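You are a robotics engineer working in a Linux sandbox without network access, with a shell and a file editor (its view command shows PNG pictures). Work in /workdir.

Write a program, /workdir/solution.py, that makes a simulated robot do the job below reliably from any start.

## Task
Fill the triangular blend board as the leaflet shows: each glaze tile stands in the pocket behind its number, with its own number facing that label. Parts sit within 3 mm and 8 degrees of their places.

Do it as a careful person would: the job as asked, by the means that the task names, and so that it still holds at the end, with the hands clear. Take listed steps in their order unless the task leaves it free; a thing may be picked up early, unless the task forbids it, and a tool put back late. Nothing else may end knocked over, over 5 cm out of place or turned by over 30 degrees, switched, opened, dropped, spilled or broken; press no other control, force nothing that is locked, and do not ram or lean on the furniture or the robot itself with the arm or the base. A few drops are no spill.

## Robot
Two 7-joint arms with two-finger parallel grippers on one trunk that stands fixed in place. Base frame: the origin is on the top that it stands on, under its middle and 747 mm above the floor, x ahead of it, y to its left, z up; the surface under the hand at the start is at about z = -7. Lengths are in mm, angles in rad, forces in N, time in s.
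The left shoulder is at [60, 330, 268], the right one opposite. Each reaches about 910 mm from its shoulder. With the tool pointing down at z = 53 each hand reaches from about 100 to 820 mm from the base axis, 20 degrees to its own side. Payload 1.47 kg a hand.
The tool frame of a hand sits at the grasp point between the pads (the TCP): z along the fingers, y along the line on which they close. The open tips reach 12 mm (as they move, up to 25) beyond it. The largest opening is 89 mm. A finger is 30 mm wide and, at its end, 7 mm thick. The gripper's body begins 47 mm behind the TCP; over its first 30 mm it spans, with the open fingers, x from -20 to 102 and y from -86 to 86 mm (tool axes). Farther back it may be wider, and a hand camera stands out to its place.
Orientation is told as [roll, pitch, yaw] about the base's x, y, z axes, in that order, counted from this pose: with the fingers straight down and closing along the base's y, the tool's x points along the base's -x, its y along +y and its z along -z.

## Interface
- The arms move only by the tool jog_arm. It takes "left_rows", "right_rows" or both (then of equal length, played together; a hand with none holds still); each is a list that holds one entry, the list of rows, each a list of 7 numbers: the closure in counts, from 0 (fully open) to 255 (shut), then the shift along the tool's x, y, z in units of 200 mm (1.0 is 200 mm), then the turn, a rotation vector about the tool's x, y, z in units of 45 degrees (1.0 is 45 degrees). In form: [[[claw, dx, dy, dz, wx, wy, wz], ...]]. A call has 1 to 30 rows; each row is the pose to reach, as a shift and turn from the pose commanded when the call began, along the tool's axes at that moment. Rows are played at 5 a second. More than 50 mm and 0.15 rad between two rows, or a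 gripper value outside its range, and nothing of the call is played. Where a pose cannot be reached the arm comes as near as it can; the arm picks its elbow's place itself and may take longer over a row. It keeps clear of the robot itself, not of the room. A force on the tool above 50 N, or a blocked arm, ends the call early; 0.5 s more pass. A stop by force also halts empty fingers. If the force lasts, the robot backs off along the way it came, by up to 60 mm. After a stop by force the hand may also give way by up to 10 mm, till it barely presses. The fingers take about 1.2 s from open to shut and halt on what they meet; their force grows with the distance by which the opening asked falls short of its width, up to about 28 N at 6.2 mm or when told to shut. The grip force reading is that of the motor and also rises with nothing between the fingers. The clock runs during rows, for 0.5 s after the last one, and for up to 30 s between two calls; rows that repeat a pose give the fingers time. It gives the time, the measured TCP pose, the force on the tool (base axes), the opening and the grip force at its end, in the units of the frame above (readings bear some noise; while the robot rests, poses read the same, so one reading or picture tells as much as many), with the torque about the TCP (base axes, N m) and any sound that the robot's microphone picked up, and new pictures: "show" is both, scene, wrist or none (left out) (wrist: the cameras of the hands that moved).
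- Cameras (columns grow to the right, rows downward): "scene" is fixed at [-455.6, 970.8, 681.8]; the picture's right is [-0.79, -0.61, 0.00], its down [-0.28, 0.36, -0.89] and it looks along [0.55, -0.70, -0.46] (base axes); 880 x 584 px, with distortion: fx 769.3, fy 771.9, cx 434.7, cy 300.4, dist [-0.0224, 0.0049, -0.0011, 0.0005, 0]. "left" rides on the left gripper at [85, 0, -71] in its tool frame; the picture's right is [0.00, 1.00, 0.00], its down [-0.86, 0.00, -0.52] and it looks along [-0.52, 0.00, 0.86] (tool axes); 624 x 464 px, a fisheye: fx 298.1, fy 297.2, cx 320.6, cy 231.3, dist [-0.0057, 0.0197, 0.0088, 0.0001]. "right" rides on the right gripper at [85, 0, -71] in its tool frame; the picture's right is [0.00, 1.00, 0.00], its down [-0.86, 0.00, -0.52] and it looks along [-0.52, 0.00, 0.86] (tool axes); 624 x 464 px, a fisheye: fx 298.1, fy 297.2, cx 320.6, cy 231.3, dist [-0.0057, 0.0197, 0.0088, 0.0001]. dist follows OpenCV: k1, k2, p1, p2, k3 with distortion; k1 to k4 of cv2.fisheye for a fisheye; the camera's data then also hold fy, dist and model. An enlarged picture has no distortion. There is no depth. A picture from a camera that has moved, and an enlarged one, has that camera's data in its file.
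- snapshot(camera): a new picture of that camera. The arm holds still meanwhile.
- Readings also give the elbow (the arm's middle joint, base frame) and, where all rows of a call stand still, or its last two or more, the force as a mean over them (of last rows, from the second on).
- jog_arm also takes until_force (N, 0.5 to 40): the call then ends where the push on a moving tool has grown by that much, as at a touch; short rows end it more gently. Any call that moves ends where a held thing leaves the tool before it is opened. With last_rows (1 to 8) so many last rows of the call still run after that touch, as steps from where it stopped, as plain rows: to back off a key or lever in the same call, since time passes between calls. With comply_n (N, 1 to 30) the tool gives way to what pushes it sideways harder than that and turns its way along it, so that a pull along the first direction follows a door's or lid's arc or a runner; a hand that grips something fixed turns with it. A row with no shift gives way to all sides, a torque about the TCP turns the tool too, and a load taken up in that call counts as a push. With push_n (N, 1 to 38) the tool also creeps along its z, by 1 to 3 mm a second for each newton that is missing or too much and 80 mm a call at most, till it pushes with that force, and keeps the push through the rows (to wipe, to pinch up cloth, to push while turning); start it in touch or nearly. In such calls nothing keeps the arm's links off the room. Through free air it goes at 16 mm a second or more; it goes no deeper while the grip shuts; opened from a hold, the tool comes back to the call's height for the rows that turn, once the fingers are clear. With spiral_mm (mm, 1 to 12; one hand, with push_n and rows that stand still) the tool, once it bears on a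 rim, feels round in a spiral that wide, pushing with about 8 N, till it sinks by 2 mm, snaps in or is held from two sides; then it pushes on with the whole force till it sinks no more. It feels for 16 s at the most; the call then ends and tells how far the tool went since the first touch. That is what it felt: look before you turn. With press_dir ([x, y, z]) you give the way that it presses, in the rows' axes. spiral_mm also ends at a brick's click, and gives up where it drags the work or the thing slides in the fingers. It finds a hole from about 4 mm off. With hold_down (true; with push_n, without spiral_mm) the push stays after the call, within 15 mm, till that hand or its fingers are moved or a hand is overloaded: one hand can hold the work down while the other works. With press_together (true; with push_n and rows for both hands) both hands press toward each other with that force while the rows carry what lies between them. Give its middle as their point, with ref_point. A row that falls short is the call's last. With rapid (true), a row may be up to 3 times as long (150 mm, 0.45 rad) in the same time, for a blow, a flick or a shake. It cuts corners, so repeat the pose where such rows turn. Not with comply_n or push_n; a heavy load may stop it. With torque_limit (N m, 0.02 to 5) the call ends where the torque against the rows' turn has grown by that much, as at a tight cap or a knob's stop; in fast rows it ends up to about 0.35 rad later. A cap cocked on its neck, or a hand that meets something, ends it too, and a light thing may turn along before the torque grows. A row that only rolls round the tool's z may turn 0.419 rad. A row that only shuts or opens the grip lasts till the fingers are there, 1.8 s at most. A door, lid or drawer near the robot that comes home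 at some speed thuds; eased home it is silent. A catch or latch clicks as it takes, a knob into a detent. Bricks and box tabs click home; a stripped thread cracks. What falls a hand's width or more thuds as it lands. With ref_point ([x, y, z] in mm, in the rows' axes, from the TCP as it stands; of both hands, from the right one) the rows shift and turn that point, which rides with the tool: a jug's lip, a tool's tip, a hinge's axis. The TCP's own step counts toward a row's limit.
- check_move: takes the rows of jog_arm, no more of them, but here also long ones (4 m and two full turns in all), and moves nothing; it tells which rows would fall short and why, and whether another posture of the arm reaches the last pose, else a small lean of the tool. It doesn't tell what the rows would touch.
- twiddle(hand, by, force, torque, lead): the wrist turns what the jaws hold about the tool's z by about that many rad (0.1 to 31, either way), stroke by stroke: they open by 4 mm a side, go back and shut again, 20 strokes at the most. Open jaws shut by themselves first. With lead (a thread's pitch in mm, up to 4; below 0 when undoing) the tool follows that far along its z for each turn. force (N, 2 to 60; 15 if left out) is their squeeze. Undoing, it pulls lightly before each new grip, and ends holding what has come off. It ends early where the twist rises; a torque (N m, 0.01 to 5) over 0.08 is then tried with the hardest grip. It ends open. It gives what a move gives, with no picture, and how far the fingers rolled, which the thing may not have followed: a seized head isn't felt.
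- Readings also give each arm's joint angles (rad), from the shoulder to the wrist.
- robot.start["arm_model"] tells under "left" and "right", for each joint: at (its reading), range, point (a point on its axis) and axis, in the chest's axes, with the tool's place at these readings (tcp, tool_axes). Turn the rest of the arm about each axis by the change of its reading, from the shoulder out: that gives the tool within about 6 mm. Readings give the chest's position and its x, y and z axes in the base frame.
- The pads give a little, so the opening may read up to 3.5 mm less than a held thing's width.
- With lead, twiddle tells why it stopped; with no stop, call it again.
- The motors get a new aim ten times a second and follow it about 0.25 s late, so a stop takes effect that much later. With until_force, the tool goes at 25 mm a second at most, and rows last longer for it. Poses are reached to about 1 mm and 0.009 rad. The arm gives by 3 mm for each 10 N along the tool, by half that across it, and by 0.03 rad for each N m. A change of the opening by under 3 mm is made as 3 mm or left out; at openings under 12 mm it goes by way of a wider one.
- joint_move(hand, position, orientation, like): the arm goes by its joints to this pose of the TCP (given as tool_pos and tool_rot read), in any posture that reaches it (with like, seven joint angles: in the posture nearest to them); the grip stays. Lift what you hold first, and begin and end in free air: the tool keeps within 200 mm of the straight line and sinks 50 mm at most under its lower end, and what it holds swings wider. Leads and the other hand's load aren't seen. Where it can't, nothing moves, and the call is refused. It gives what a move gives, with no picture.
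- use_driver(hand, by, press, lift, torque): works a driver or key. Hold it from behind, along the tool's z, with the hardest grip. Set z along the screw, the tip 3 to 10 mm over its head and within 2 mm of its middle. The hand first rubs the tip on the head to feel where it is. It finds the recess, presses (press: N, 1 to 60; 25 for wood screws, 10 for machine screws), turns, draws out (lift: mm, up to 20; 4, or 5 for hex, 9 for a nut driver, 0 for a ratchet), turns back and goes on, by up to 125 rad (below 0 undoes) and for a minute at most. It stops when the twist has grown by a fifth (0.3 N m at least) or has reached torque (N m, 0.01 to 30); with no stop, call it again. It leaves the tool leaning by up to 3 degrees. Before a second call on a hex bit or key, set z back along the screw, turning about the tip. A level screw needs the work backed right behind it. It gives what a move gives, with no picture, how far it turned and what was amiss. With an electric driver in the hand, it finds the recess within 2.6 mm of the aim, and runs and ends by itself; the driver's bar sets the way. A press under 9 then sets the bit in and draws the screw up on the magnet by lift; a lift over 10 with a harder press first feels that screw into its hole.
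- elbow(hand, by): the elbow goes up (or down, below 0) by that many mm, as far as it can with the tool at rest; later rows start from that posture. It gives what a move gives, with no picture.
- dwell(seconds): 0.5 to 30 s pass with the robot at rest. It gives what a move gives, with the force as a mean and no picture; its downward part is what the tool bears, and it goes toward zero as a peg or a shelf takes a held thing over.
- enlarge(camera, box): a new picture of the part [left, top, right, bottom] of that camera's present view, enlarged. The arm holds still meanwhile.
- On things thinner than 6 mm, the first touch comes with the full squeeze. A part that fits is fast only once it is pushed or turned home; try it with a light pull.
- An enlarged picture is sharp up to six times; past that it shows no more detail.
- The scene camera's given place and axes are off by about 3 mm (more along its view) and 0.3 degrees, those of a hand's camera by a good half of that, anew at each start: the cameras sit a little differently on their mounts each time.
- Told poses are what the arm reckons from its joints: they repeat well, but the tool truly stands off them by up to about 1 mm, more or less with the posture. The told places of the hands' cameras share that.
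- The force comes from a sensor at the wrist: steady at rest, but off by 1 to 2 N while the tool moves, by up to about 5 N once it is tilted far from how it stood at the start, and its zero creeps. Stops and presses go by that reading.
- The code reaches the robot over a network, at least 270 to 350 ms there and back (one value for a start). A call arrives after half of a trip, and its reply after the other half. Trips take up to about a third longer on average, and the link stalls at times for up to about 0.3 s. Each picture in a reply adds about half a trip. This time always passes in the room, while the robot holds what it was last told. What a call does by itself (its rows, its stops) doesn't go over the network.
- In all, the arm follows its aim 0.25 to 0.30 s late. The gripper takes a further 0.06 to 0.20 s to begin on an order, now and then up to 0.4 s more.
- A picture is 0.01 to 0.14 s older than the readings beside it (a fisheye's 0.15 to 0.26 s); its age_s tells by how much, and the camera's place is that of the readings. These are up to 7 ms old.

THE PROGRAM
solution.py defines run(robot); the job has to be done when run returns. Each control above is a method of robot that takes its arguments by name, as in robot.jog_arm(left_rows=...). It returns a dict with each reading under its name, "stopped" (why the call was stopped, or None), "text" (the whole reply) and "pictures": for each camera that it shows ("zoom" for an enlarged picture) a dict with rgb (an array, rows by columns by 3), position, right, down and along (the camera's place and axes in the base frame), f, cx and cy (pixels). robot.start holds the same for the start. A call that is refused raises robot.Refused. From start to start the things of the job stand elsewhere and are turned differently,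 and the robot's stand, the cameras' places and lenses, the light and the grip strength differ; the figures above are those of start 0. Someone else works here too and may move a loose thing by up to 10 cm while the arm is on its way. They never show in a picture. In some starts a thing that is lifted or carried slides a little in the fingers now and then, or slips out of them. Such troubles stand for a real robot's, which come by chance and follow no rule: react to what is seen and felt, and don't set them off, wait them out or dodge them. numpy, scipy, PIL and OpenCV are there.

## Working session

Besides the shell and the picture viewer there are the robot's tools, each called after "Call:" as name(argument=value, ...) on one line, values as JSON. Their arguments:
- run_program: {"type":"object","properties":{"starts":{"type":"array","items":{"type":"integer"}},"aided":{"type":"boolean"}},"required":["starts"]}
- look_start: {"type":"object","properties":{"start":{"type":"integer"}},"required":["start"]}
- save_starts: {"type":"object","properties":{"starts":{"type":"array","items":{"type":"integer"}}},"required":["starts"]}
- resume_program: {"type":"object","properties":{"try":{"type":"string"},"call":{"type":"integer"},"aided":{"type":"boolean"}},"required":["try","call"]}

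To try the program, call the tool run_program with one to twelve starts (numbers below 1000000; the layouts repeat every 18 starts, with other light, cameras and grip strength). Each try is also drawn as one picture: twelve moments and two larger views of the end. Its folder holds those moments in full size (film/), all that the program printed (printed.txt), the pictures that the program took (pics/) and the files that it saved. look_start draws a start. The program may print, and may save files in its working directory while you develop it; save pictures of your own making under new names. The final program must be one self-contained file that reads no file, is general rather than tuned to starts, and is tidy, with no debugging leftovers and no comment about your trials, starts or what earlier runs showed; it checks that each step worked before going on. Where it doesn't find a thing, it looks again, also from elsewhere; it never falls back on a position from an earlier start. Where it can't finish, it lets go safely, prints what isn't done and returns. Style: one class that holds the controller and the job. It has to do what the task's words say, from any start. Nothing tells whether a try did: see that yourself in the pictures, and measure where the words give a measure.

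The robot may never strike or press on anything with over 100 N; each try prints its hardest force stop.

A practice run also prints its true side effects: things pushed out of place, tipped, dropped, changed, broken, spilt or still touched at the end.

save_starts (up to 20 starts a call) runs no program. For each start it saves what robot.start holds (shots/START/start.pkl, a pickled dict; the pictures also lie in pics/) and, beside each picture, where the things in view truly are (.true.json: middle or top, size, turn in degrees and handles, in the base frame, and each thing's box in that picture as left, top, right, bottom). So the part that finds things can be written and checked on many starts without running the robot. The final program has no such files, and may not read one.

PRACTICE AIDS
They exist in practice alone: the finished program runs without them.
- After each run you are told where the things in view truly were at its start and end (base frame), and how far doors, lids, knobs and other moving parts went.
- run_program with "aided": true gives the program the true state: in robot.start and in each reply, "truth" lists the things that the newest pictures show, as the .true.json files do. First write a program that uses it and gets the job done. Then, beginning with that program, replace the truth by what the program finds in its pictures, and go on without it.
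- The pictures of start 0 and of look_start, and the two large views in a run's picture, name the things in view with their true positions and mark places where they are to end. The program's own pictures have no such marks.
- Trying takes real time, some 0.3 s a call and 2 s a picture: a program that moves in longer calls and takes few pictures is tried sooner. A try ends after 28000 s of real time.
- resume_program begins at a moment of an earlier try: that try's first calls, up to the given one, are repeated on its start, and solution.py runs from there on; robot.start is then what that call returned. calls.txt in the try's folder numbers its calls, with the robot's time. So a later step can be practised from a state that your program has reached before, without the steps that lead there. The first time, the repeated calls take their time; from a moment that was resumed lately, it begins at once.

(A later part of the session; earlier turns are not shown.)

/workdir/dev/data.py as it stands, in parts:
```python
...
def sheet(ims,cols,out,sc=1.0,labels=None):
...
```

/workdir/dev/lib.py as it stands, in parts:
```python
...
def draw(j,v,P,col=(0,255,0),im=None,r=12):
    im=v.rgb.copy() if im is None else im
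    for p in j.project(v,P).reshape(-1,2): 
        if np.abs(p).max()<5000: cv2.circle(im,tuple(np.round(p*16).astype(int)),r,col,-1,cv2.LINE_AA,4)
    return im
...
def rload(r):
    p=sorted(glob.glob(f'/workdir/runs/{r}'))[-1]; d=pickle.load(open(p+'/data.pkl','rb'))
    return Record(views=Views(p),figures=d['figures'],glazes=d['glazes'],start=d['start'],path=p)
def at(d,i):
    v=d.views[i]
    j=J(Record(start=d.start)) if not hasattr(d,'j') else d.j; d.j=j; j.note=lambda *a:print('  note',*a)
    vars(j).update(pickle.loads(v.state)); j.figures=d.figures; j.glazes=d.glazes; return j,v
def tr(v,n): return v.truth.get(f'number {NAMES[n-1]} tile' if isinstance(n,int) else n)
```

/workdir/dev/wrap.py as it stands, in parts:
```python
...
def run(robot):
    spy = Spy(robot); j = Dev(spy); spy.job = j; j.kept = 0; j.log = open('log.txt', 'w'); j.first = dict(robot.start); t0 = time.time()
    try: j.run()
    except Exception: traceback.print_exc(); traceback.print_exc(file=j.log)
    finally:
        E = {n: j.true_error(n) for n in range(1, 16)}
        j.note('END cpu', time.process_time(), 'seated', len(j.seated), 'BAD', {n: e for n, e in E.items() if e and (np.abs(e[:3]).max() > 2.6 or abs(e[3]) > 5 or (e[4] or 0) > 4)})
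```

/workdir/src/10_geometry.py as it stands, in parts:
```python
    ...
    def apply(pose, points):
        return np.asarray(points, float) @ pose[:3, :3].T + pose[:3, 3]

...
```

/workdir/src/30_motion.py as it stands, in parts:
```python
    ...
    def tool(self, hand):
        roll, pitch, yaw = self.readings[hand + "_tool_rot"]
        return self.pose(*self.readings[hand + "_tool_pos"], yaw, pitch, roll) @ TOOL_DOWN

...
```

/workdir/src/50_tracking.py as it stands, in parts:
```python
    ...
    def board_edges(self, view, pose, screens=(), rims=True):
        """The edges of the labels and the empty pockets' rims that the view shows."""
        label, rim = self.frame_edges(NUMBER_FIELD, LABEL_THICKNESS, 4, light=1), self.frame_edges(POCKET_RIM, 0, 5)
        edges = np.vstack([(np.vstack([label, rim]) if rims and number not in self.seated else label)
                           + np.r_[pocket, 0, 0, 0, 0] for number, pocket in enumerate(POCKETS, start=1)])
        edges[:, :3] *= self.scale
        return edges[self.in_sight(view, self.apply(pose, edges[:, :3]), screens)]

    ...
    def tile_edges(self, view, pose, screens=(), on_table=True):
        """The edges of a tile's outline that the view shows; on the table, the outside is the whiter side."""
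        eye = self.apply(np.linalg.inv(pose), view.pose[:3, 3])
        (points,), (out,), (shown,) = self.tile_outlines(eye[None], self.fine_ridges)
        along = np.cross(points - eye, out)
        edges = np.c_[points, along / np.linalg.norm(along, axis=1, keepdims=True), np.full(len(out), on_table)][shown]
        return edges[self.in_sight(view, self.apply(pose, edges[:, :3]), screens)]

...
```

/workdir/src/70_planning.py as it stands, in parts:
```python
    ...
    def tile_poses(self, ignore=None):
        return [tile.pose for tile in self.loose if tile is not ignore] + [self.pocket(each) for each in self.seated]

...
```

Call:
run_program(starts=[1,3,9,13,2,7], aided=true)

```text
start 1: the program ran to its end; ended at 1397 s after 823 calls; force stops 0; side effects: none; picture: runs/012_start1/film.png
truly, at the start (base frame, mm): number one tile middle [432.0, 444.0, 27.0], turned -93.0 degrees; number three tile middle [513.0, 394.0, 27.0], turned -72.0 degrees; number four tile middle [129.0, 59.0, 28.0], turned -83.0 degrees; number five tile middle [444.0, 564.0, 28.0], turned 51.0 degrees; number six tile middle [336.0, -14.0, 28.0], turned -89.0 degrees; number seven tile middle [174.0, 462.0, 27.0], turned -140.0 degrees; number eight tile middle [528.0, 481.0, 27.0], turned -104.0 degrees; number nine tile middle [375.0, 502.0, 27.0], turned -92.0 degrees; number ten tile middle [356.0, -87.0, 27.0], turned -100.0 degrees; number eleven tile middle [408.0, -32.0, 28.0], turned -69.0 degrees; number twelve tile middle [221.0, 600.0, 27.0], turned -59.0 degrees; number thirteen tile middle [517.0, 550.0, 27.0], turned -117.0 degrees; number fourteen tile middle [280.0, -76.0, 28.0], turned -48.0 degrees; number fifteen tile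 middle [268.0, 9.0, 28.0], turned -89.0 degrees; leaflet middle [637.0, 102.0, 121.0], turned -94.0 degrees; blend board middle [391.0, 221.0, 12.0], turned -96.0 degrees
truly, at the end (base frame, mm): number one tile middle [498.0, 212.0, 50.0], turned -96.0 degrees; number two tile middle [450.0, 248.0, 50.0], turned -96.0 degrees; number three tile middle [443.0, 189.0, 50.0], turned -95.0 degrees; number four tile middle [400.0, 283.0, 50.0], turned -96.0 degrees; number five tile middle [394.0, 223.0, 50.0], turned -96.0 degrees; number six tile middle [389.0, 164.0, 50.0], turned -96.0 degrees; number seven tile middle [352.0, 318.0, 50.0], turned -96.0 degrees; number eight tile middle [345.0, 258.0, 50.0], turned -96.0 degrees; number nine tile middle [338.0, 200.0, 50.0], turned -96.0 degrees; number ten tile middle [333.0, 141.0, 50.0], turned -95.0 degrees; number eleven tile middle [303.0, 353.0, 51.0], turned -95.0 degrees; number twelve tile middle [296.0, 293.0, 50.0], turned -96.0 degrees; number thirteen tile middle [289.0, 234.0, 50.0], turned -96.0 degrees; number fourteen tile middle [284.0, 175.0, 50.0], turned -96.0 degrees; number fifteen tile middle [271.0, 1.0, 28.0], turned -96.0 degrees; blend board middle [390.0, 224.0, 12.0], turned -96.0 degrees
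Traceback (most recent call last):
  File "solution.py", line 1264, in run
    try: j.run()
         ~~~~~^^
  File "solution.py", line 1204, in run
    if not self.fill(number):
           ~~~~~~~~~^^^^^^^^
  File "solution.py", line 1185, in fill
    self.note("plan", number, tile.number, direct, hand, *grip.name, tile.pose[:3, 3])
    ~~~~~~~~~^^^^^^^^^^^^^^^^^^^^^^^^^^^^^^^^^^^^^^^^^^^^^^^^^^^^^^^^^^^^^^^^^^^^^^^^^
  File "solution.py", line 1246, in note
    if a[0] == 'plan' and s.plans > a[1] + SLACK or s.robot.n > 2200 and a[0] == 'plan': raise RuntimeError('too much trouble')
                                                                                         ^^^^^^^^^^^^^^^^^^^^^^^^^^^^^^^^^^^^^^
RuntimeError: too much trouble

start 3: the program ran to its end; ended at 1508 s after 898 calls; force stops 0; side effects: none; picture: runs/012_start3/film.png
truly, at the start (base frame, mm): number one tile middle [385.0, 306.0, 22.0], turned -77.0 degrees; number two tile middle [350.0, -300.0, 21.0], turned -103.0 degrees; number three tile middle [320.0, 279.0, 22.0], turned -94.0 degrees; number four tile middle [161.0, -178.0, 22.0], turned -71.0 degrees; number five tile middle [165.0, 410.0, 22.0], turned 139.0 degrees; number six tile middle [410.0, -133.0, 22.0], turned -82.0 degrees; number seven tile middle [135.0, 239.0, 22.0], turned -69.0 degrees; number eight tile middle [445.0, 329.0, 21.0], turned -101.0 degrees; number nine tile middle [300.0, 360.0, 21.0], turned -91.0 degrees; number ten tile middle [477.0, -179.0, 21.0], turned -98.0 degrees; number eleven tile middle [430.0, -200.0, 22.0], turned -107.0 degrees; number thirteen tile middle [456.0, 442.0, 22.0], turned -102.0 degrees; number fourteen tile middle [212.0, -289.0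, 22.0], turned -42.0 degrees; number fifteen tile middle [338.0, -152.0, 22.0], turned -112.0 degrees; leaflet middle [640.0, -12.0, 122.0], turned -87.0 degrees; blend board middle [366.0, 66.0, 6.0], turned -89.0 degrees
truly, at the end (base frame, mm): number one tile middle [476.0, 69.0, 45.0], turned -89.0 degrees; number two tile middle [422.0, 97.0, 45.0], turned -89.0 degrees; number three tile middle [423.0, 38.0, 45.0], turned -89.0 degrees; number four tile middle [368.0, 127.0, 45.0], turned -88.0 degrees; number five tile middle [369.0, 66.0, 45.0], turned -89.0 degrees; number six tile middle [370.0, 6.0, 45.0], turned -89.0 degrees; number seven tile middle [314.0, 157.0, 45.0], turned -89.0 degrees; number eight tile middle [315.0, 95.0, 45.0], turned -89.0 degrees; number nine tile middle [316.0, 35.0, 44.0], turned -89.0 degrees; number ten tile middle [477.0, -179.0, 21.0], turned -98.0 degrees; number eleven tile middle [260.0, 186.0, 45.0], turned -88.0 degrees; number thirteen tile middle [263.0, 63.0, 45.0], turned -89.0 degrees; number fourteen tile middle [264.0, 3.0, 45.0], turned -88.0 degrees; number fifteen tile middle [360.0, -119.0, 22.0], turned -88.0 degrees; blend board middle [366.0, 66.0, 6.0], turned -89.0 degrees; leaflet middle [640.0, -12.0, 122.0], turned -87.0 degrees
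Traceback (most recent call last):
  File "solution.py", line 1264, in run
    try: j.run()
         ~~~~~^^
  File "solution.py", line 1204, in run
    if not self.fill(number):
           ~~~~~~~~~^^^^^^^^
  File "solution.py", line 1185, in fill
    self.note("plan", number, tile.number, direct, hand, *grip.name, tile.pose[:3, 3])
    ~~~~~~~~~^^^^^^^^^^^^^^^^^^^^^^^^^^^^^^^^^^^^^^^^^^^^^^^^^^^^^^^^^^^^^^^^^^^^^^^^^
  File "solution.py", line 1246, in note
    if a[0] == 'plan' and s.plans > a[1] + SLACK or s.robot.n > 2200 and a[0] == 'plan': raise RuntimeError('too much trouble')
                                                                                         ^^^^^^^^^^^^^^^^^^^^^^^^^^^^^^^^^^^^^^
RuntimeError: too much trouble

start 9: the program ran to its end; ended at 1612 s after 908 calls; force stops 0; side effects: none; picture: runs/012_start9/film.png
truly, at the start (base frame, mm): number one tile middle [343.0, 280.0, 26.0], turned -99.0 degrees; number two tile middle [432.0, -308.0, 26.0], turned 176.0 degrees; number three tile middle [448.0, 261.0, 26.0], turned -84.0 degrees; number four tile middle [279.0, -175.0, 26.0], turned -104.0 degrees; number five tile middle [164.0, 366.0, 27.0], turned -72.0 degrees; number six tile middle [486.0, -109.0, 27.0], turned -84.0 degrees; number seven tile middle [119.0, 222.0, 26.0], turned -108.0 degrees; number eight tile middle [480.0, 325.0, 26.0], turned -52.0 degrees; number nine tile middle [241.0, 374.0, 26.0], turned -113.0 degrees; number ten tile middle [497.0, -232.0, 26.0], turned -122.0 degrees; number eleven tile middle [463.0, -162.0, 27.0], turned 168.0 degrees; number twelve tile middle [228.0, 423.0, 26.0], turned -83.0 degrees; number thirteen tile middle [245.0, 310.0, 26.0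], turned -54.0 degrees; number fourteen tile middle [410.0, -198.0, 26.0], turned -99.0 degrees; number fifteen tile middle [378.0, -141.0, 27.0], turned -44.0 degrees; blend board middle [382.0, 68.0, 12.0], turned -84.0 degrees
truly, at the end (base frame, mm): number one tile middle [478.0, 82.0, 47.0], turned -84.0 degrees; number two tile middle [427.0, 103.0, 47.0], turned -84.0 degrees; number three tile middle [433.0, 50.0, 47.0], turned -84.0 degrees; number four tile middle [376.0, 125.0, 47.0], turned -84.0 degrees; number five tile middle [382.0, 71.0, 47.0], turned -84.0 degrees; number six tile middle [388.0, 17.0, 47.0], turned -84.0 degrees; number seven tile middle [325.0, 148.0, 47.0], turned -84.0 degrees; number eight tile middle [331.0, 93.0, 47.0], turned -84.0 degrees; number nine tile middle [338.0, 39.0, 47.0], turned -84.0 degrees; number ten tile middle [343.0, -16.0, 47.0], turned -84.0 degrees; number eleven tile middle [139.0, -85.0, 7.0], turned -40.0 degrees; number twelve tile middle [281.0, 115.0, 47.0], turned -84.0 degrees; number thirteen tile middle [286.0, 61.0, 47.0], turned -83.0 degrees; number fourteen tile middle [293.0, 7.0, 47.0], turned -84.0 degrees; number fifteen tile middle [360.0, -121.0, 27.0], turned -84.0 degrees; blend board middle [379.0, 71.0, 12.0], turned -84.0 degrees
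Traceback (most recent call last):
  File "solution.py", line 1264, in run
    try: j.run()
         ~~~~~^^
  File "solution.py", line 1204, in run
    if not self.fill(number):
           ~~~~~~~~~^^^^^^^^
  File "solution.py", line 1185, in fill
    self.note("plan", number, tile.number, direct, hand, *grip.name, tile.pose[:3, 3])
    ~~~~~~~~~^^^^^^^^^^^^^^^^^^^^^^^^^^^^^^^^^^^^^^^^^^^^^^^^^^^^^^^^^^^^^^^^^^^^^^^^^
  File "solution.py", line 1246, in note
    if a[0] == 'plan' and s.plans > a[1] + SLACK or s.robot.n > 2200 and a[0] == 'plan': raise RuntimeError('too much trouble')
                                                                                         ^^^^^^^^^^^^^^^^^^^^^^^^^^^^^^^^^^^^^^
RuntimeError: too much trouble

start 13: the program ran to its end; ended at 1551 s after 840 calls; force stops 0; side effects: none; picture: runs/012_start13/film.png
truly, at the start (base frame, mm): number one tile middle [293.0, -30.0, 21.0], turned -41.0 degrees; number two tile middle [38.0, -542.0, 21.0], turned -81.0 degrees; number three tile middle [380.0, -67.0, 21.0], turned -87.0 degrees; number four tile middle [208.0, -497.0, 21.0], turned 131.0 degrees; number five tile middle [143.0, 86.0, 21.0], turned -158.0 degrees; number six tile middle [382.0, -474.0, 21.0], turned -69.0 degrees; number eight tile middle [244.0, 11.0, 21.0], turned -85.0 degrees; number nine tile middle [377.0, 52.0, 20.0], turned -96.0 degrees; number ten tile middle [302.0, -551.0, 20.0], turned -108.0 degrees; number eleven tile middle [409.0, -553.0, 21.0], turned 27.0 degrees; number twelve tile middle [68.0, 123.0, 21.0], turned -60.0 degrees; number thirteen tile middle [209.0, 122.0, 21.0], turned -85.0 degrees; number fourteen tile middle [79.0, -482.0, 21.0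], turned -131.0 degrees; number fifteen tile middle [338.0, -484.0, 21.0], turned -92.0 degrees; leaflet middle [574.0, -243.0, 136.0], turned -92.0 degrees; blend board middle [294.0, -256.0, 7.0], turned -92.0 degrees
truly, at the end (base frame, mm): number one tile middle [394.0, -261.0, 42.0], turned -91.0 degrees; number two tile middle [346.0, -232.0, 42.0], turned -91.0 degrees; number three tile middle [345.0, -288.0, 42.0], turned -91.0 degrees; number four tile middle [298.0, -203.0, 42.0], turned -91.0 degrees; number five tile middle [297.0, -259.0, 42.0], turned -91.0 degrees; number six tile middle [296.0, -313.0, 42.0], turned -91.0 degrees; number seven tile middle [251.0, -175.0, 42.0], turned -92.0 degrees; number eight tile middle [249.0, -230.0, 42.0], turned -91.0 degrees; number nine tile middle [248.0, -286.0, 41.0], turned -92.0 degrees; number ten tile middle [246.0, -340.0, 41.0], turned -91.0 degrees; number eleven tile middle [203.0, -146.0, 42.0], turned -92.0 degrees; number twelve tile middle [201.0, -202.0, 42.0], turned -91.0 degrees; number thirteen tile middle [200.0, -257.0, 42.0], turned -91.0 degrees; number fourteen tile middle [198.0, -312.0, 42.0], turned -91.0 degrees; number fifteen tile middle [240.0, 0.0, 21.0], turned -92.0 degrees; blend board middle [294.0, -259.0, 7.0], turned -91.0 degrees
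Traceback (most recent call last):
  File "solution.py", line 1264, in run
    try: j.run()
         ~~~~~^^
  File "solution.py", line 1204, in run
    if not self.fill(number):
           ~~~~~~~~~^^^^^^^^
  File "solution.py", line 1185, in fill
    self.note("plan", number, tile.number, direct, hand, *grip.name, tile.pose[:3, 3])
    ~~~~~~~~~^^^^^^^^^^^^^^^^^^^^^^^^^^^^^^^^^^^^^^^^^^^^^^^^^^^^^^^^^^^^^^^^^^^^^^^^^
  File "solution.py", line 1246, in note
    if a[0] == 'plan' and s.plans > a[1] + SLACK or s.robot.n > 2200 and a[0] == 'plan': raise RuntimeError('too much trouble')
                                                                                         ^^^^^^^^^^^^^^^^^^^^^^^^^^^^^^^^^^^^^^
RuntimeError: too much trouble

start 2: the program ran to its end; ended at 1206 s after 688 calls; force stops 0; side effects: none; picture: runs/012_start2/film.png
truly, at the start (base frame, mm): number one tile middle [367.0, 283.0, 18.0], turned -86.0 degrees; number two tile middle [158.0, -209.0, 18.0], turned -56.0 degrees; number three tile middle [416.0, 248.0, 18.0], turned -97.0 degrees; number four tile middle [224.0, -200.0, 19.0], turned -50.0 degrees; number five tile middle [245.0, 352.0, 19.0], turned -84.0 degrees; number six tile middle [414.0, -133.0, 19.0], turned -99.0 degrees; number seven tile middle [313.0, 319.0, 18.0], turned -103.0 degrees; number eight tile middle [476.0, 303.0, 18.0], turned -126.0 degrees; number nine tile middle [385.0, 360.0, 18.0], turned -129.0 degrees; number ten tile middle [451.0, -261.0, 18.0], turned -163.0 degrees; number eleven tile middle [517.0, -198.0, 19.0], turned -59.0 degrees; number twelve tile middle [217.0, 417.0, 18.0], turned -84.0 degrees; number thirteen tile middle [364.0, 444.0, 18.0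], turned 58.0 degrees; number fourteen tile middle [293.0, -234.0, 19.0], turned -158.0 degrees; number fifteen tile middle [364.0, -193.0, 19.0], turned -88.0 degrees; blend board middle [383.0, 57.0, 4.0], turned -92.0 degrees
truly, at the end (base frame, mm): number one tile middle [481.0, 58.0, 39.0], turned -91.0 degrees; number two tile middle [433.0, 87.0, 39.0], turned -91.0 degrees; number three tile middle [431.0, 32.0, 39.0], turned -91.0 degrees; number four tile middle [385.0, 115.0, 40.0], turned -91.0 degrees; number five tile middle [384.0, 60.0, 40.0], turned -91.0 degrees; number six tile middle [382.0, 5.0, 40.0], turned -91.0 degrees; number seven tile middle [337.0, 144.0, 39.0], turned -92.0 degrees; number eight tile middle [335.0, 90.0, 39.0], turned -92.0 degrees; number nine tile middle [334.0, 34.0, 39.0], turned -91.0 degrees; number ten tile middle [333.0, -22.0, 39.0], turned -92.0 degrees; number eleven tile middle [289.0, 174.0, 40.0], turned -91.0 degrees; number twelve tile middle [288.0, 118.0, 39.0], turned -93.0 degrees; number thirteen tile middle [287.0, 62.0, 39.0], turned -91.0 degrees; number fourteen tile middle [285.0, 8.0, 40.0], turned -92.0 degrees; number fifteen tile middle [283.0, -48.0, 40.0], turned -91.0 degrees; blend board middle [380.0, 61.0, 4.0], turned -91.0 degrees

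start 7: the program ran to its end; ended at 1487 s after 802 calls; force stops 0; side effects: none; picture: runs/012_start7/film.png
truly, at the start (base frame, mm): number one tile middle [389.0, 332.0, 28.0], turned -111.0 degrees; number two tile middle [266.0, -277.0, 28.0], turned 178.0 degrees; number three tile middle [510.0, 268.0, 28.0], turned -83.0 degrees; number four tile middle [104.0, -73.0, 28.0], turned -78.0 degrees; number five tile middle [203.0, 375.0, 28.0], turned -90.0 degrees; number six tile middle [385.0, -108.0, 28.0], turned -93.0 degrees; number seven tile middle [270.0, 360.0, 28.0], turned -62.0 degrees; number eight tile middle [481.0, 355.0, 28.0], turned -94.0 degrees; number nine tile middle [343.0, 387.0, 27.0], turned -30.0 degrees; number ten tile middle [314.0, -218.0, 27.0], turned -100.0 degrees; number eleven tile middle [404.0, -195.0, 28.0], turned -71.0 degrees; number twelve tile middle [174.0, 498.0, 28.0], turned -97.0 degrees; number thirteen tile middle [269.0, 468.0, 28.0], turned -108.0 degrees; number fourteen tile middle [115.0, -152.0, 28.0], turned -79.0 degrees; number fifteen tile middle [309.0, -150.0, 28.0], turned -117.0 degrees; blend board middle [362.0, 88.0, 12.0], turned -96.0 degrees
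truly, at the end (base frame, mm): number one tile middle [472.0, 75.0, 51.0], turned -96.0 degrees; number two tile middle [423.0, 111.0, 51.0], turned -96.0 degrees; number three tile middle [415.0, 52.0, 51.0], turned -96.0 degrees; number four tile middle [373.0, 148.0, 51.0], turned -96.0 degrees; number five tile middle [366.0, 87.0, 51.0], turned -96.0 degrees; number six tile middle [359.0, 27.0, 51.0], turned -96.0 degrees; number seven tile middle [324.0, 185.0, 51.0], turned -96.0 degrees; number eight tile middle [316.0, 123.0, 51.0], turned -96.0 degrees; number nine tile middle [309.0, 63.0, 50.0], turned -97.0 degrees; number ten tile middle [303.0, 3.0, 50.0], turned -97.0 degrees; number eleven tile middle [274.0, 221.0, 51.0], turned -96.0 degrees; number twelve tile middle [266.0, 159.0, 51.0], turned -96.0 degrees; number thirteen tile middle [260.0, 100.0, 51.0], turned -97.0 degrees; number fourteen tile middle [253.0, 39.0, 51.0], turned -97.0 degrees; number fifteen tile middle [151.0, -32.0, 28.0], turned -53.0 degrees; blend board middle [362.0, 88.0, 12.0], turned -96.0 degrees
```

```bash
cd /workdir; sed -i 's/except Exception: traceback.print_exc(); /except Exception as e: print(repr(e)); /' dev/wrap.py; for s in 1 3 9 13 2 7; do f=runs/012_start$s/log.txt; echo "== $s: plans $(grep -c '] plan' $f) notit $(grep -c 'not it' $f) down $(grep -c '] down' $f) spiral $(grep -c '] spiral' $f) short $(grep -c SHORT $f) detour $(grep -c detour $f) pickfail $(grep -c 'pick failed' $f)"; grep -E "MOVED|DROPPED|STOP|SOUND|REFUSED|NOT DONE|END|board again|calibrated" $f | cut -c1-190; done
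```

```text
== 1: plans 30 notit 0 down 14 spiral 5 short 3 detour 1 pickfail 0
[74 t143] calibrated 6 12 [394.95 220.55  29.17] 1.03 -0.08 16
[107 t213] board again [394.43 220.25  29.5 ]
[706 t1210] board again [394.08 223.09  29.64]
[734 t1255] board again [394.   223.18  29.49]
[762 t1298] board again [393.94 223.13  29.65]
[790 t1342] board again [394.17 222.97  29.57]
[818 t1386] board again [394.02 223.22  29.66]
[823 t1396] END cpu 45.16 seated 14 BAD {15: [114.9, 6.2, -22.0, 0, 0]}
== 3: plans 30 notit 0 down 12 spiral 5 short 46 detour 10 pickfail 4
[74 t137] calibrated 6 12 [369.57  66.54  22.43] 1.05 -7.5 16
[384 t657] NOT DONE 10
[517 t852] NOT DONE 12
[719 t1218] board again [370.11  66.84  22.91]
[748 t1264] board again [369.94  66.67  22.1 ]
[777 t1310] board again [369.82  67.07  22.61]
[806 t1358] board again [369.91  67.18  22.74]
[835 t1405] board again [369.95  67.12  22.34]
[864 t1451] board again [369.84  66.89  22.62]
[893 t1498] board again [369.89  67.2   22.92]
[898 t1507] END cpu 49.94 seated 12 BAD {10: [155.5, 156.6, -23.9, -9, 0], 12: [-296.7, -155.3, -22.9, -63, 0], 15: [63.0, 94.2, -22.9, 1, 0]}
== 9: plans 30 notit 0 down 13 spiral 6 short 3 detour 1 pickfail 1
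[74 t140] calibrated 6 12 [386.48  68.89  25.86] 0.95 -1.13 18
[106 t219] MOVED blend board [382.0, 68.0, 12.0] -84.0 -> [380.0, 70.0, 12.0] -84.0 tilt 0
[548 t991] STOP jog_arm stopped in row 3 (left hand): the held thing left the tool; the commanded pose is now the measured one [180.7, -30.9, 143.8]
[548 t993] DROPPED [180.7 -30.9 143.8]
[558 t1016] NOT DONE 11
[589 t1071] board again [382.92  72.34  26.03]
[724 t1292] board again [383.39  71.93  26.09]
[787 t1414] board again [383.6   71.83  25.39]
[816 t1462] board again [383.54  71.85  25.45]
[845 t1508] board again [383.58  71.77  25.81]
[874 t1555] board again [383.41  71.8   25.88]
[903 t1602] board again [383.75  71.87  25.59]
[908 t1611] END cpu 48.53 seated 13 BAD {11: [240.0, -161.6, -40.1, 44, 97], 15: [79.0, 54.4, -20.1, 0, 0]}
== 13: plans 30 notit 0 down 14 spiral 5 short 0 detour 0 pickfail 0
[75 t144] calibrated 6 13 [ 298.16 -256.64   19.44] 0.96 -7.81 15
[364 t653] MOVED blend board [294.0, -256.0, 7.0] -92.0 -> [294.0, -259.0, 7.0] -91.0 tilt 0
[479 t840] board again [ 298.07 -259.26   19.03]
[840 t1549] END cpu 55.08 seated 14 BAD {15: [-368.6, 35.4, -21.3, -1, 0]}
== 2: plans 21 notit 0 down 15 spiral 7 short 3 detour 1 pickfail 0
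[74 t138] calibrated 6 12 [386.67  58.03  18.78] 0.96 -8.44 23
[202 t354] MOVED t1 [484.0, 54.0, 39.0] -92.0 -> [482.0, 57.0, 39.0] -91.0 tilt 0
[202 t354] MOVED t2 [436.0, 84.0, 39.0] -91.0 -> [434.0, 86.0, 39.0] -91.0 tilt 0
[202 t354] MOVED blend board [383.0, 57.0, 4.0] -92.0 -> [382.0, 60.0, 4.0] -91.0 tilt 0
[255 t438] board again [384.91  61.24  18.75]
[531 t922] board again [384.72  61.15  18.7 ]
[651 t1125] board again [383.74  61.83  19.14]
[688 t1205] END cpu 34.95 seated 15 BAD {}
== 7: plans 24 notit 1 down 14 spiral 7 short 0 detour 0 pickfail 1
[74 t146] calibrated 6 12 [365.97  87.46  28.64] 1.05 -1.21 17
[483 t869] board again [366.44  87.3   29.02]
[635 t1148] board again [366.44  87.45  28.97]
[667 t1209] board again [366.39  87.52  29.32]
[699 t1269] board again [366.39  87.32  29.21]
[731 t1330] board again [366.66  87.4   29.53]
[763 t1390] board again [366.3   87.65  29.51]
[780 t1428] STOP jog_arm stopped in row 3 (right hand): the held thing left the tool; the commanded pose is now the measured one [149.8, -31.9, 158.0]
[780 t1430] DROPPED [149.8 -31.9 158. ]
[790 t1454] NOT DONE 15
[802 t1486] END cpu 38.26 seated 14 BAD {15: [19.9, -94.1, -22.8, 43, 0]}
```

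```bash
cd /workdir && for s in 1 3 9 13 2 7; do f=runs/012_start$s/log.txt; echo "== $s"; grep -E "\] plan" $f | awk '{printf "%s/%s/%s/%s(%s,%s,%s) ", $4,$5,substr($6,1,1),substr($7,1,1),$8,$9,$10} END {print ""}'; grep -B1 -E "aim (0.[0-7]|.*None)" $f | grep -v '^--' | paste - - | cut -c1-150 | head -5; done
```

```text
== 1
1/1/T/l(1,-1,0.0) 1/1/T/l(1,-1,0.0) 2/2/F/l(0,1,0.0) 2/2/T/l(1,-1,0.15) 3/3/T/l(1,-1,-0.15) 4/4/F/r(0,-1,0.0) 4/4/T/l(1,-1,0.15) 5/None/F/l(0,-1,0.0) 5/5/T/l(1,-1,0.0) 6/None/F/l(0,1,0.0) 6/6/T/l(1,-1,-0.15) 7/7/T/l(1,1,-0.3) 8/8/T/l(1,-1,0.0) 9/9/F/l(0,-1,0.0) 9/9/F/l(0,-1,0.0) 9/9/T/l(1,-1,0.0) 10/10/F/l(0,1,0.0) 10/10/T/l(1,-1,-0.15) 11/11/T/l(1,-1,0.15) 12/12/T/l(1,-1,0.0) 13/13/F/l(0,-1,0.0) 13/13/T/l(1,-1,0.0) 14/None/F/r(0,1,0.0) 14/14/T/l(1,-1,0.0) 15/15/T/l(1,-1,-0.15) 15/15/T/l(1,-1,-0.15) 15/15/T/l(1,-1,-0.15) 15/15/T/l(1,-1,-0.15) 15/15/T/l(1,-1,-0.15) 15/15/T/l(1,-1,-0.15) 
[98 t196]   view 21 aim left	[98 t196] aim 0.75 [ 2.31 -0.34 -0.23] None TRUE [-0.8 -0.2 -2.3] 0
[566 t975]   view 111 aim left	[566 t975] aim 0.77 [-0.06 -0.22 -0.05] [-2.88 -0.58  0.18] TRUE [-1.  -0.5 -1.8] 0
[671 t1160]   view 127 aim left	[671 t1160] aim 0.73 [ 0.33 -0.47 -0.23] [-2.68 -1.25 -0.21] TRUE [-0.3  0.1 -2.7] 0
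[697 t1195]   view 134 aim left	[697 t1195] aim 1.0 [-0.75 -0.16  0.13] None TRUE [-2.5  0.6 -4.1] 0
[725 t1238]   view 140 aim left	[725 t1238] aim 1.0 [-0.97 -0.38 -0.45] None TRUE [-0.   0.4 -1.1] 0
== 3
1/1/T/l(1,-1,0.0) 2/2/T/r(1,-1,0.15) 3/3/T/l(1,-1,-0.15) 4/4/T/l(1,-1,0.15) 5/5/F/l(0,-1,-0.45) 5/5/T/l(1,1,0.0) 6/6/T/r(1,-1,-0.15) 7/7/T/r(1,-1,-0.15) 8/8/T/l(1,-1,0.0) 9/9/T/l(1,-1,0.0) 11/11/F/r(0,1,0.0) 11/11/T/l(1,-1,0.15) 12/12/F/l(0,1,0.6) 12/12/F/l(0,-1,-0.6) 12/12/F/l(0,-1,-0.75) 12/12/F/l(0,-1,-0.9) 13/13/T/l(1,-1,0.0) 14/14/T/r(1,-1,-0.45) 15/None/F/l(1,1,0.0) 15/15/F/l(0,-1,0.0) 15/15/F/l(0,-1,0.0) 15/15/F/l(0,-1,0.0) 15/15/T/r(1,-1,0.0) 15/15/T/r(1,-1,0.0) 15/15/T/r(1,-1,0.0) 15/15/T/r(1,-1,0.0) 15/15/T/r(1,-1,0.0) 15/15/T/r(1,-1,0.0) 15/15/T/r(1,-1,0.0) 15/15/T/r(1,-1,0.0) 
[710 t1206]   view 126 aim right	[710 t1206] aim 1.0 [-0.38  0.22 -0.26] None TRUE [ 0.  -0.5 -3.1] 0
[737 t1250]   view 131 aim right	[737 t1250] aim 0.79 [ 1.13  0.03 -0.4 ] [ 0.18 -0.84  0.44] TRUE [ 0.2 -0.  -3.2] 0
[739 t1252]   view 132 aim right	[739 t1252] aim 1.0 [ 0.51 -0.68 -1.1 ] None TRUE [ 0.3 -1.  -4. ] 0
[768 t1298]   view 138 aim right	[768 t1298] aim 1.0 [-1.24  0.21  0.73] None TRUE [ 0.2 -0.3 -0.3] 0
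[797 t1344]   view 144 aim right	[797 t1344] aim 1.0 [-1.03 -0.64 -0.15] None TRUE [-1.  -0.6 -2.5] 0
== 9
1/1/T/l(1,-1,0.0) 2/2/T/r(1,1,-0.15) 3/3/F/l(0,1,0.0) 3/3/T/l(1,-1,-0.15) 4/4/F/r(1,-1,0.0) 4/4/T/l(1,-1,0.15) 5/5/F/l(0,1,-0.45) 5/5/T/l(1,-1,0.0) 6/6/T/r(1,-1,-0.15) 7/7/F/r(0,1,0.0) 7/7/T/l(1,-1,0.15) 8/8/F/l(0,-1,0.0) 8/8/T/l(1,-1,0.0) 9/9/T/l(1,-1,0.3) 10/10/T/r(1,-1,-0.15) 11/11/F/l(0,1,0.0) 11/11/T/l(1,-1,0.15) 12/12/T/l(1,-1,0.3) 12/12/T/l(1,-1,0.0) 13/None/F/r(1,-1,0.0) 13/13/T/r(1,-1,0.0) 14/14/T/r(1,-1,0.0) 15/15/T/r(1,-1,-0.15) 15/15/F/l(0,1,0.0) 15/15/T/r(1,-1,-0.15) 15/15/T/r(1,-1,-0.15) 15/15/T/r(1,-1,-0.15) 15/15/T/r(1,-1,-0.15) 15/15/T/r(1,-1,-0.15) 15/15/T/r(1,-1,-0.15) 
[461 t837]   view 86 aim left	[461 t837] aim 0.76 [-0.73 -1.25  0.3 ] [-2.94 -3.77 -0.28] TRUE [ 0.6 -0.3  2.4] 0
[580 t1056]   view 110 aim left	[580 t1056] aim 0.78 [ 2.12 -0.68  0.18] None TRUE [-0.  -0.9 -0.1] 0
[713 t1277]   view 134 aim right	[713 t1277] aim 0.69 [ 1.71 -0.25 -1.1 ] [ 0.13 -0.4   0.1 ] TRUE [-0.7 -0.7 -5.3] 1
[715 t1279]   view 135 aim right	[715 t1279] aim 0.91 [ 3.08 -0.81  1.02] None TRUE [-0.2 -0.4 -5.4] 1
[778 t1402]   view 144 aim right	[778 t1402] aim 0.97 [ 0.25 -0.3   0.16] None TRUE [ 0.6 -0.5 -1.2] 0
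== 13
1/1/T/r(1,-1,0.0) 2/2/T/r(1,-1,-0.15) 3/3/T/r(1,-1,-0.15) 4/4/T/r(1,1,-0.15) 5/5/T/r(1,1,0.0) 6/6/T/r(1,-1,0.0) 7/7/F/l(0,1,-0.15) 7/7/F/r(0,1,0.0) 7/7/T/r(1,-1,0.15) 8/None/F/r(1,-1,0.0) 8/8/T/r(1,-1,0.15) 9/None/F/l(1,1,0.0) 9/9/T/l(1,-1,0.0) 10/10/T/r(1,-1,-0.45) 11/11/T/r(1,-1,0.15) 11/11/T/r(1,-1,0.0) 12/None/F/r(0,-1,0.0) 12/12/T/l(1,-1,0.0) 13/None/F/r(1,1,0.0) 13/13/T/l(1,-1,0.0) 14/14/F/r(1,-1,-0.45) 14/14/T/l(1,1,-0.3) 15/15/F/r(1,1,0.0) 15/15/F/l(1,1,0.0) 15/15/F/l(1,1,0.0) 15/15/F/l(1,1,0.0) 15/15/F/l(1,1,0.0) 15/15/F/l(1,1,0.0) 15/15/F/l(1,1,0.0) 15/15/F/l(1,1,0.0) 
[96 t187]   view 21 aim right	[96 t187] aim 0.65 [ 1.32  0.14 -0.22] [-0.14 -0.67  0.91] TRUE [ 0.2 -0.4  1.6] 1
[232 t396]   view 53 aim right	[232 t396] aim 0.77 [ 1.08  0.34 -0.6 ] [-0.4  -0.08  0.21] TRUE [ 0.5 -0.2 -0. ] 0
[470 t827]   view 94 aim right	[470 t827] aim 0.76 [-0.46  0.11  0.73] None TRUE [ 0.9 -0.1  3.8] 0
[498 t881]   view 99 aim right	[498 t881] aim 0.65 [ 2.7   0.54 -0.14] [-0.21 -0.63  0.48] TRUE [0.9 0.6 1.6] 0
[546 t970]   view 106 aim left	[546 t970] aim 0.63 [-0.17  0.32  0.05] [-0.37 -0.72  0.34] TRUE [-0.4  0.6 -0.7] 0
== 2
1/1/T/l(1,-1,0.0) 2/2/F/l(0,1,0.0) 2/2/F/l(0,1,0.0) 2/2/T/l(1,-1,-0.15) 3/3/T/l(1,-1,-0.15) 4/4/T/l(1,-1,0.15) 5/5/T/l(1,-1,0.45) 5/5/F/r(0,1,0.0) 5/5/T/l(1,-1,0.15) 6/6/T/r(1,-1,-0.15) 7/7/T/l(1,-1,0.15) 8/8/T/l(1,-1,0.0) 9/9/T/l(1,-1,0.0) 10/10/T/r(1,1,0.15) 11/11/T/r(1,-1,0.0) 12/12/T/l(1,-1,0.45) 12/12/T/l(1,-1,0.0) 13/13/T/l(1,-1,0.0) 14/14/T/r(1,1,0.0) 15/15/T/r(1,-1,-0.15) 15/15/T/r(1,1,0.0) 
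[246 t422]   view 51 aim left	[246 t422] aim 0.0 [0. 0. 0.] [-2.83 -1.73 -0.23] TRUE [ 0.9 -0.7 -1.3] 0
[522 t906]   view 101 aim left	[522 t906] aim 0.0 [0. 0. 0.] None TRUE [ 1.3 -0.2 -0.7] 0
[642 t1112]   view 127 aim right	[642 t1112] aim 0.96 [-0.65  0.01  1.05] None TRUE [-0.9  0.2 -1. ] 1
== 7
1/1/T/l(1,-1,0.0) 2/2/T/r(1,1,-0.15) 3/3/T/l(1,-1,-0.15) 4/4/T/l(1,-1,0.0) 5/5/F/l(1,-1,0.6) 5/5/T/l(1,-1,0.0) 6/6/T/r(1,-1,-0.15) 7/7/T/l(1,-1,-0.15) 8/8/F/l(0,1,0.0) 8/8/F/l(0,1,0.0) 8/8/T/l(1,-1,0.0) 9/9/T/l(1,-1,0.0) 10/10/T/r(1,-1,-0.15) 11/11/T/r(1,1,-0.15) 11/11/T/l(1,-1,0.0) 12/12/T/l(1,-1,0.15) 13/13/T/l(1,-1,0.0) 14/14/T/l(1,-1,0.0) 15/15/T/r(1,-1,-0.15) 15/15/T/r(1,-1,-0.15) 15/15/T/r(1,-1,-0.15) 15/15/T/r(1,-1,-0.15) 15/15/T/r(1,-1,-0.15) 15/15/T/r(1,-1,-0.15) 
[474 t850]   view 93 aim right	[474 t850] aim 1.0 [ 0.67 -0.24  0.96] None TRUE [ 0.5 -1.  -0.7] 0
[626 t1134]   view 123 aim right	[626 t1134] aim 1.0 [-1.05  0.06 -0.88] None TRUE [-1.4  0.5 -3.7] 0
[658 t1196]   view 129 aim right	[658 t1196] aim 1.0 [ 0.41 -0.29  0.93] None TRUE [-1.  -0.7 -1.9] 0
[690 t1255]   view 135 aim right	[690 t1255] aim 1.0 [-1.72 -0.46 -0.56] None TRUE [-0.8  0.1 -0.6] 0
[722 t1315]   view 141 aim right	[722 t1315] aim 0.88 [-0.5   0.11 -0.33] None TRUE [-0.7 -0.2 -2.1] 1
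```

```bash
cd /workdir && cat runs/012_*/log.txt | grep -B1 "\] spiral" | grep -v '^--' | paste - - | sed -E 's/\[[0-9]+ t([0-9]+)\]/\1/g' | cut -c1-130; cat runs/012_*/log.txt | grep "\] verify" | sort -k4,4n | head -6 | cut -c1-160
```

```text
351 down [-0.41  0.19  6.24]	369 spiral [-3.23 -1.31  0.87] 0.04 [1.1, -1.2, 9.4]
809 down [-0.35 -0.27  5.52]	816 spiral [-1.54 -0.58 -0.17] 0.03 [0.0, -0.2, 1.0]
881 down [-0.73  0.19  5.13]	899 spiral [-2.83 -0.27 -0.38] 0.02 [-2.5, -4.3, 3.5]
981 down [-0.11  0.55  6.75]	984 spiral [-0.13 -0.7   0.25] 0.01 [0.3, -0.2, 0.9]
1065 down [-0.1  -0.1   6.73]	1068 spiral [-0.41 -0.5   0.63] 0.01 [0.5, -0.4, 0.8]
232 down [-0.59  0.94  5.56]	235 spiral [-1.56 -0.53 -0.14] 0.0 [0.2, -0.3, 0.6]
631 down [-0.32  0.42  5.13]	649 spiral [ 1.51 -0.69  0.34] 0.03 [-4.6, -0.5, 3.9]
778 down [-0.25 -0.22  6.57]	783 spiral [-3.27 -0.43 -0.2 ] 0.02 [0.5, -0.4, 0.8]
1076 down [0.55 0.67 6.3 ]	1079 spiral [-0.68  0.14 -0.5 ] 0.01 [-0.4, 0.1, 0.7]
1190 down [ 0.9  -0.49  5.78]	1208 spiral [ 1.85 -0.91  1.19] 0.01 [-0.9, -2.5, 3.7]
301 down [-0.46  0.53  5.36]	304 spiral [-1.78 -0.67 -0.15] 0.01 [-0.2, -0.5, 0.1]
333 down [-0.24 -0.68  5.32]	351 spiral [-3.87 -2.13  0.12] 0.02 [-1.0, -1.6, 5.6]
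690 down [-0.14  1.25  5.38]	693 spiral [-1.31 -0.08 -0.02] 0.01 [0.3, -0.4, 0.5]
743 down [-0.32  0.29  5.2 ]	750 spiral [-1.83 -0.48 -0.08] 0.03 [0.3, -0.2, 0.3]
807 down [ 0.33 -0.19  4.09]	823 spiral [ 0.93 -0.22 -0.85] 0.04 [0.5, 0.5, 1.5]
954 down [-0.06  0.4   5.86]	972 spiral [-2.11 -0.76  2.17] 0.04 [0.1, -1.2, -0.4]
1159 down [-0.13  0.37  7.48]	1177 spiral [0.35 0.42 2.41] 0.03 [6.7, -4.6, 7.9]
195 down [-0.19 -0.42  6.2 ]	204 spiral [-0.4  -0.78  1.23] 0.03 [-0.1, 0.5, 0.8]
317 down [-0.09  0.22  6.85]	320 spiral [-1.28 -0.6   0.64] 0.01 [-0.3, -0.1, 0.5]
617 down [0.14 0.24 6.48]	620 spiral [-0.48 -0.03  0.18] 0.01 [-0.1, 0.0, 0.5]
651 down [0.02 0.48 5.88]	654 spiral [-1.55 -0.28 -0.82] 0.01 [-0.8, 0.5, 0.8]
890 down [-0.28  0.46  5.56]	908 spiral [-0.56  0.61 -0.44] 0.01 [-3.3, 5.2, 8.4]
263 down [0.05 0.55 6.54]	266 spiral [1.85 0.33 0.25] 0.01 [0.1, 0.7, 0.7]
326 down [-0.22 -0.37  5.91]	332 spiral [-1.53 -1.02  0.7 ] 0.02 [-0.3, -0.3, 0.1]
562 down [-0.55 -0.43  6.28]	567 spiral [-1.83  0.54  0.87] 0.01 [-0.9, -0.2, -0.4]
671 down [-0.34  0.21  5.78]	674 spiral [-0.49 -0.02 -0.12] 0.0 [-0.9, -0.6, -0.3]
706 down [-0.25  0.13  6.17]	708 spiral [-0.63 -0.13 -0.33] 0.0 [-0.3, -0.3, -0.3]
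773 down [-0.01 -0.13  5.56]	778 spiral [-2.94 -0.05 -1.54] 0.01 [-0.4, 0.0, 1.6]
1030 down [0.27 0.57 7.27]	1034 spiral [-0.8   0.35  1.07] 0.01 [-1.0, -0.1, -0.3]
198 down [0.36 0.51 6.09]	216 spiral [-3.4  -3.02  0.29] 0.01 [2.0, -0.6, 5.2]
276 down [0.63 0.78 5.34]	279 spiral [ 1.88 -0.58 -0.06] 0.01 [0.5, 0.5, 0.5]
364 down [0.09 0.31 5.98]	367 spiral [-1.46  0.25  0.37] 0.01 [0.0, 0.0, 0.5]
479 down [0.18 0.37 6.14]	482 spiral [ 0.02 -0.62  0.95] 0.01 [0.3, -0.2, 0.6]
778 down [-0.58  0.24  5.07]	796 spiral [-2.21 -0.9  -0.02] 0.02 [1.2, -0.4, 2.7]
1106 down [-0.3   0.08  5.35]	1112 spiral [-0.29 -0.22  0.25] 0.01 [0.3, 0.0, -0.1]
[303 t561] verify 0.64 [-2.74 -0.41  0.67] 0.07 [-1.74 -3.35 -0.41] TRUE [0.4, 0.7, -0.1, 1, 0]
[441 t799] verify 0.66 [-3.01 -0.65  0.56] 0.08 [-3.18 -3.75 -0.18] TRUE [0.6, -0.4, -0.1, 0, 0]
[384 t657] verify 0.68 [-2.81 -0.68  1.49] 0.09 [-0.04 -0.76 -0.23] TRUE [-0.3, -0.6, -0.9, 0, 0]
[408 t696] verify 0.72 [-1.61 -0.46  1.18] 0.07 [ 0.65  0.26 -0.38] TRUE [-0.5, -0.1, -0.4, -1, 0]
[669 t1212] verify 0.73 [-3.76  0.06 -2.97] 0.07 [ 0.21 -0.32 -0.35] TRUE [0.2, -0.2, -0.1, 1, 0]
[671 t1211] verify 0.86 [ 0.1  -0.42  0.65] 0.02 [-0.43 -0.43  0.31] TRUE [-0.6, -1.1, -0.3, 0, 0]
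```

```bash
cd /workdir && cat > /tmp/a.py <<'EOF'
import sys; sys.path.insert(0,'/workdir/dev')
from lib import *
ims=[]
for r,i in (('012_start1',21),('012_start1',134),('012_start9',135),('012_start2',51),('012_start13',99),('012_start9',110)):
    d=rload(r); j,v=at(d,i); n=v.number; t=tr(v,n); b=tr(v,'blend board')
    T=v.tool@j.held
    im=draw(j,v,j.apply(T,j.tile_edges(v,T)[:,:3]),r=24)
    im=draw(j,v,j.apply(j.board,j.board_edges(v,j.board,j.tile_poses()+[T])[:,:3]),(255,0,0),im,r=24); ims.append(im); print(im.shape)
sheet(ims,3,'/tmp/s.png',0.62)
EOF
python3 /tmp/a.py
```

```text
(624, 624, 3)
(624, 624, 3)
(624, 624, 3)
(624, 624, 3)
(624, 624, 3)
(624, 624, 3)
```

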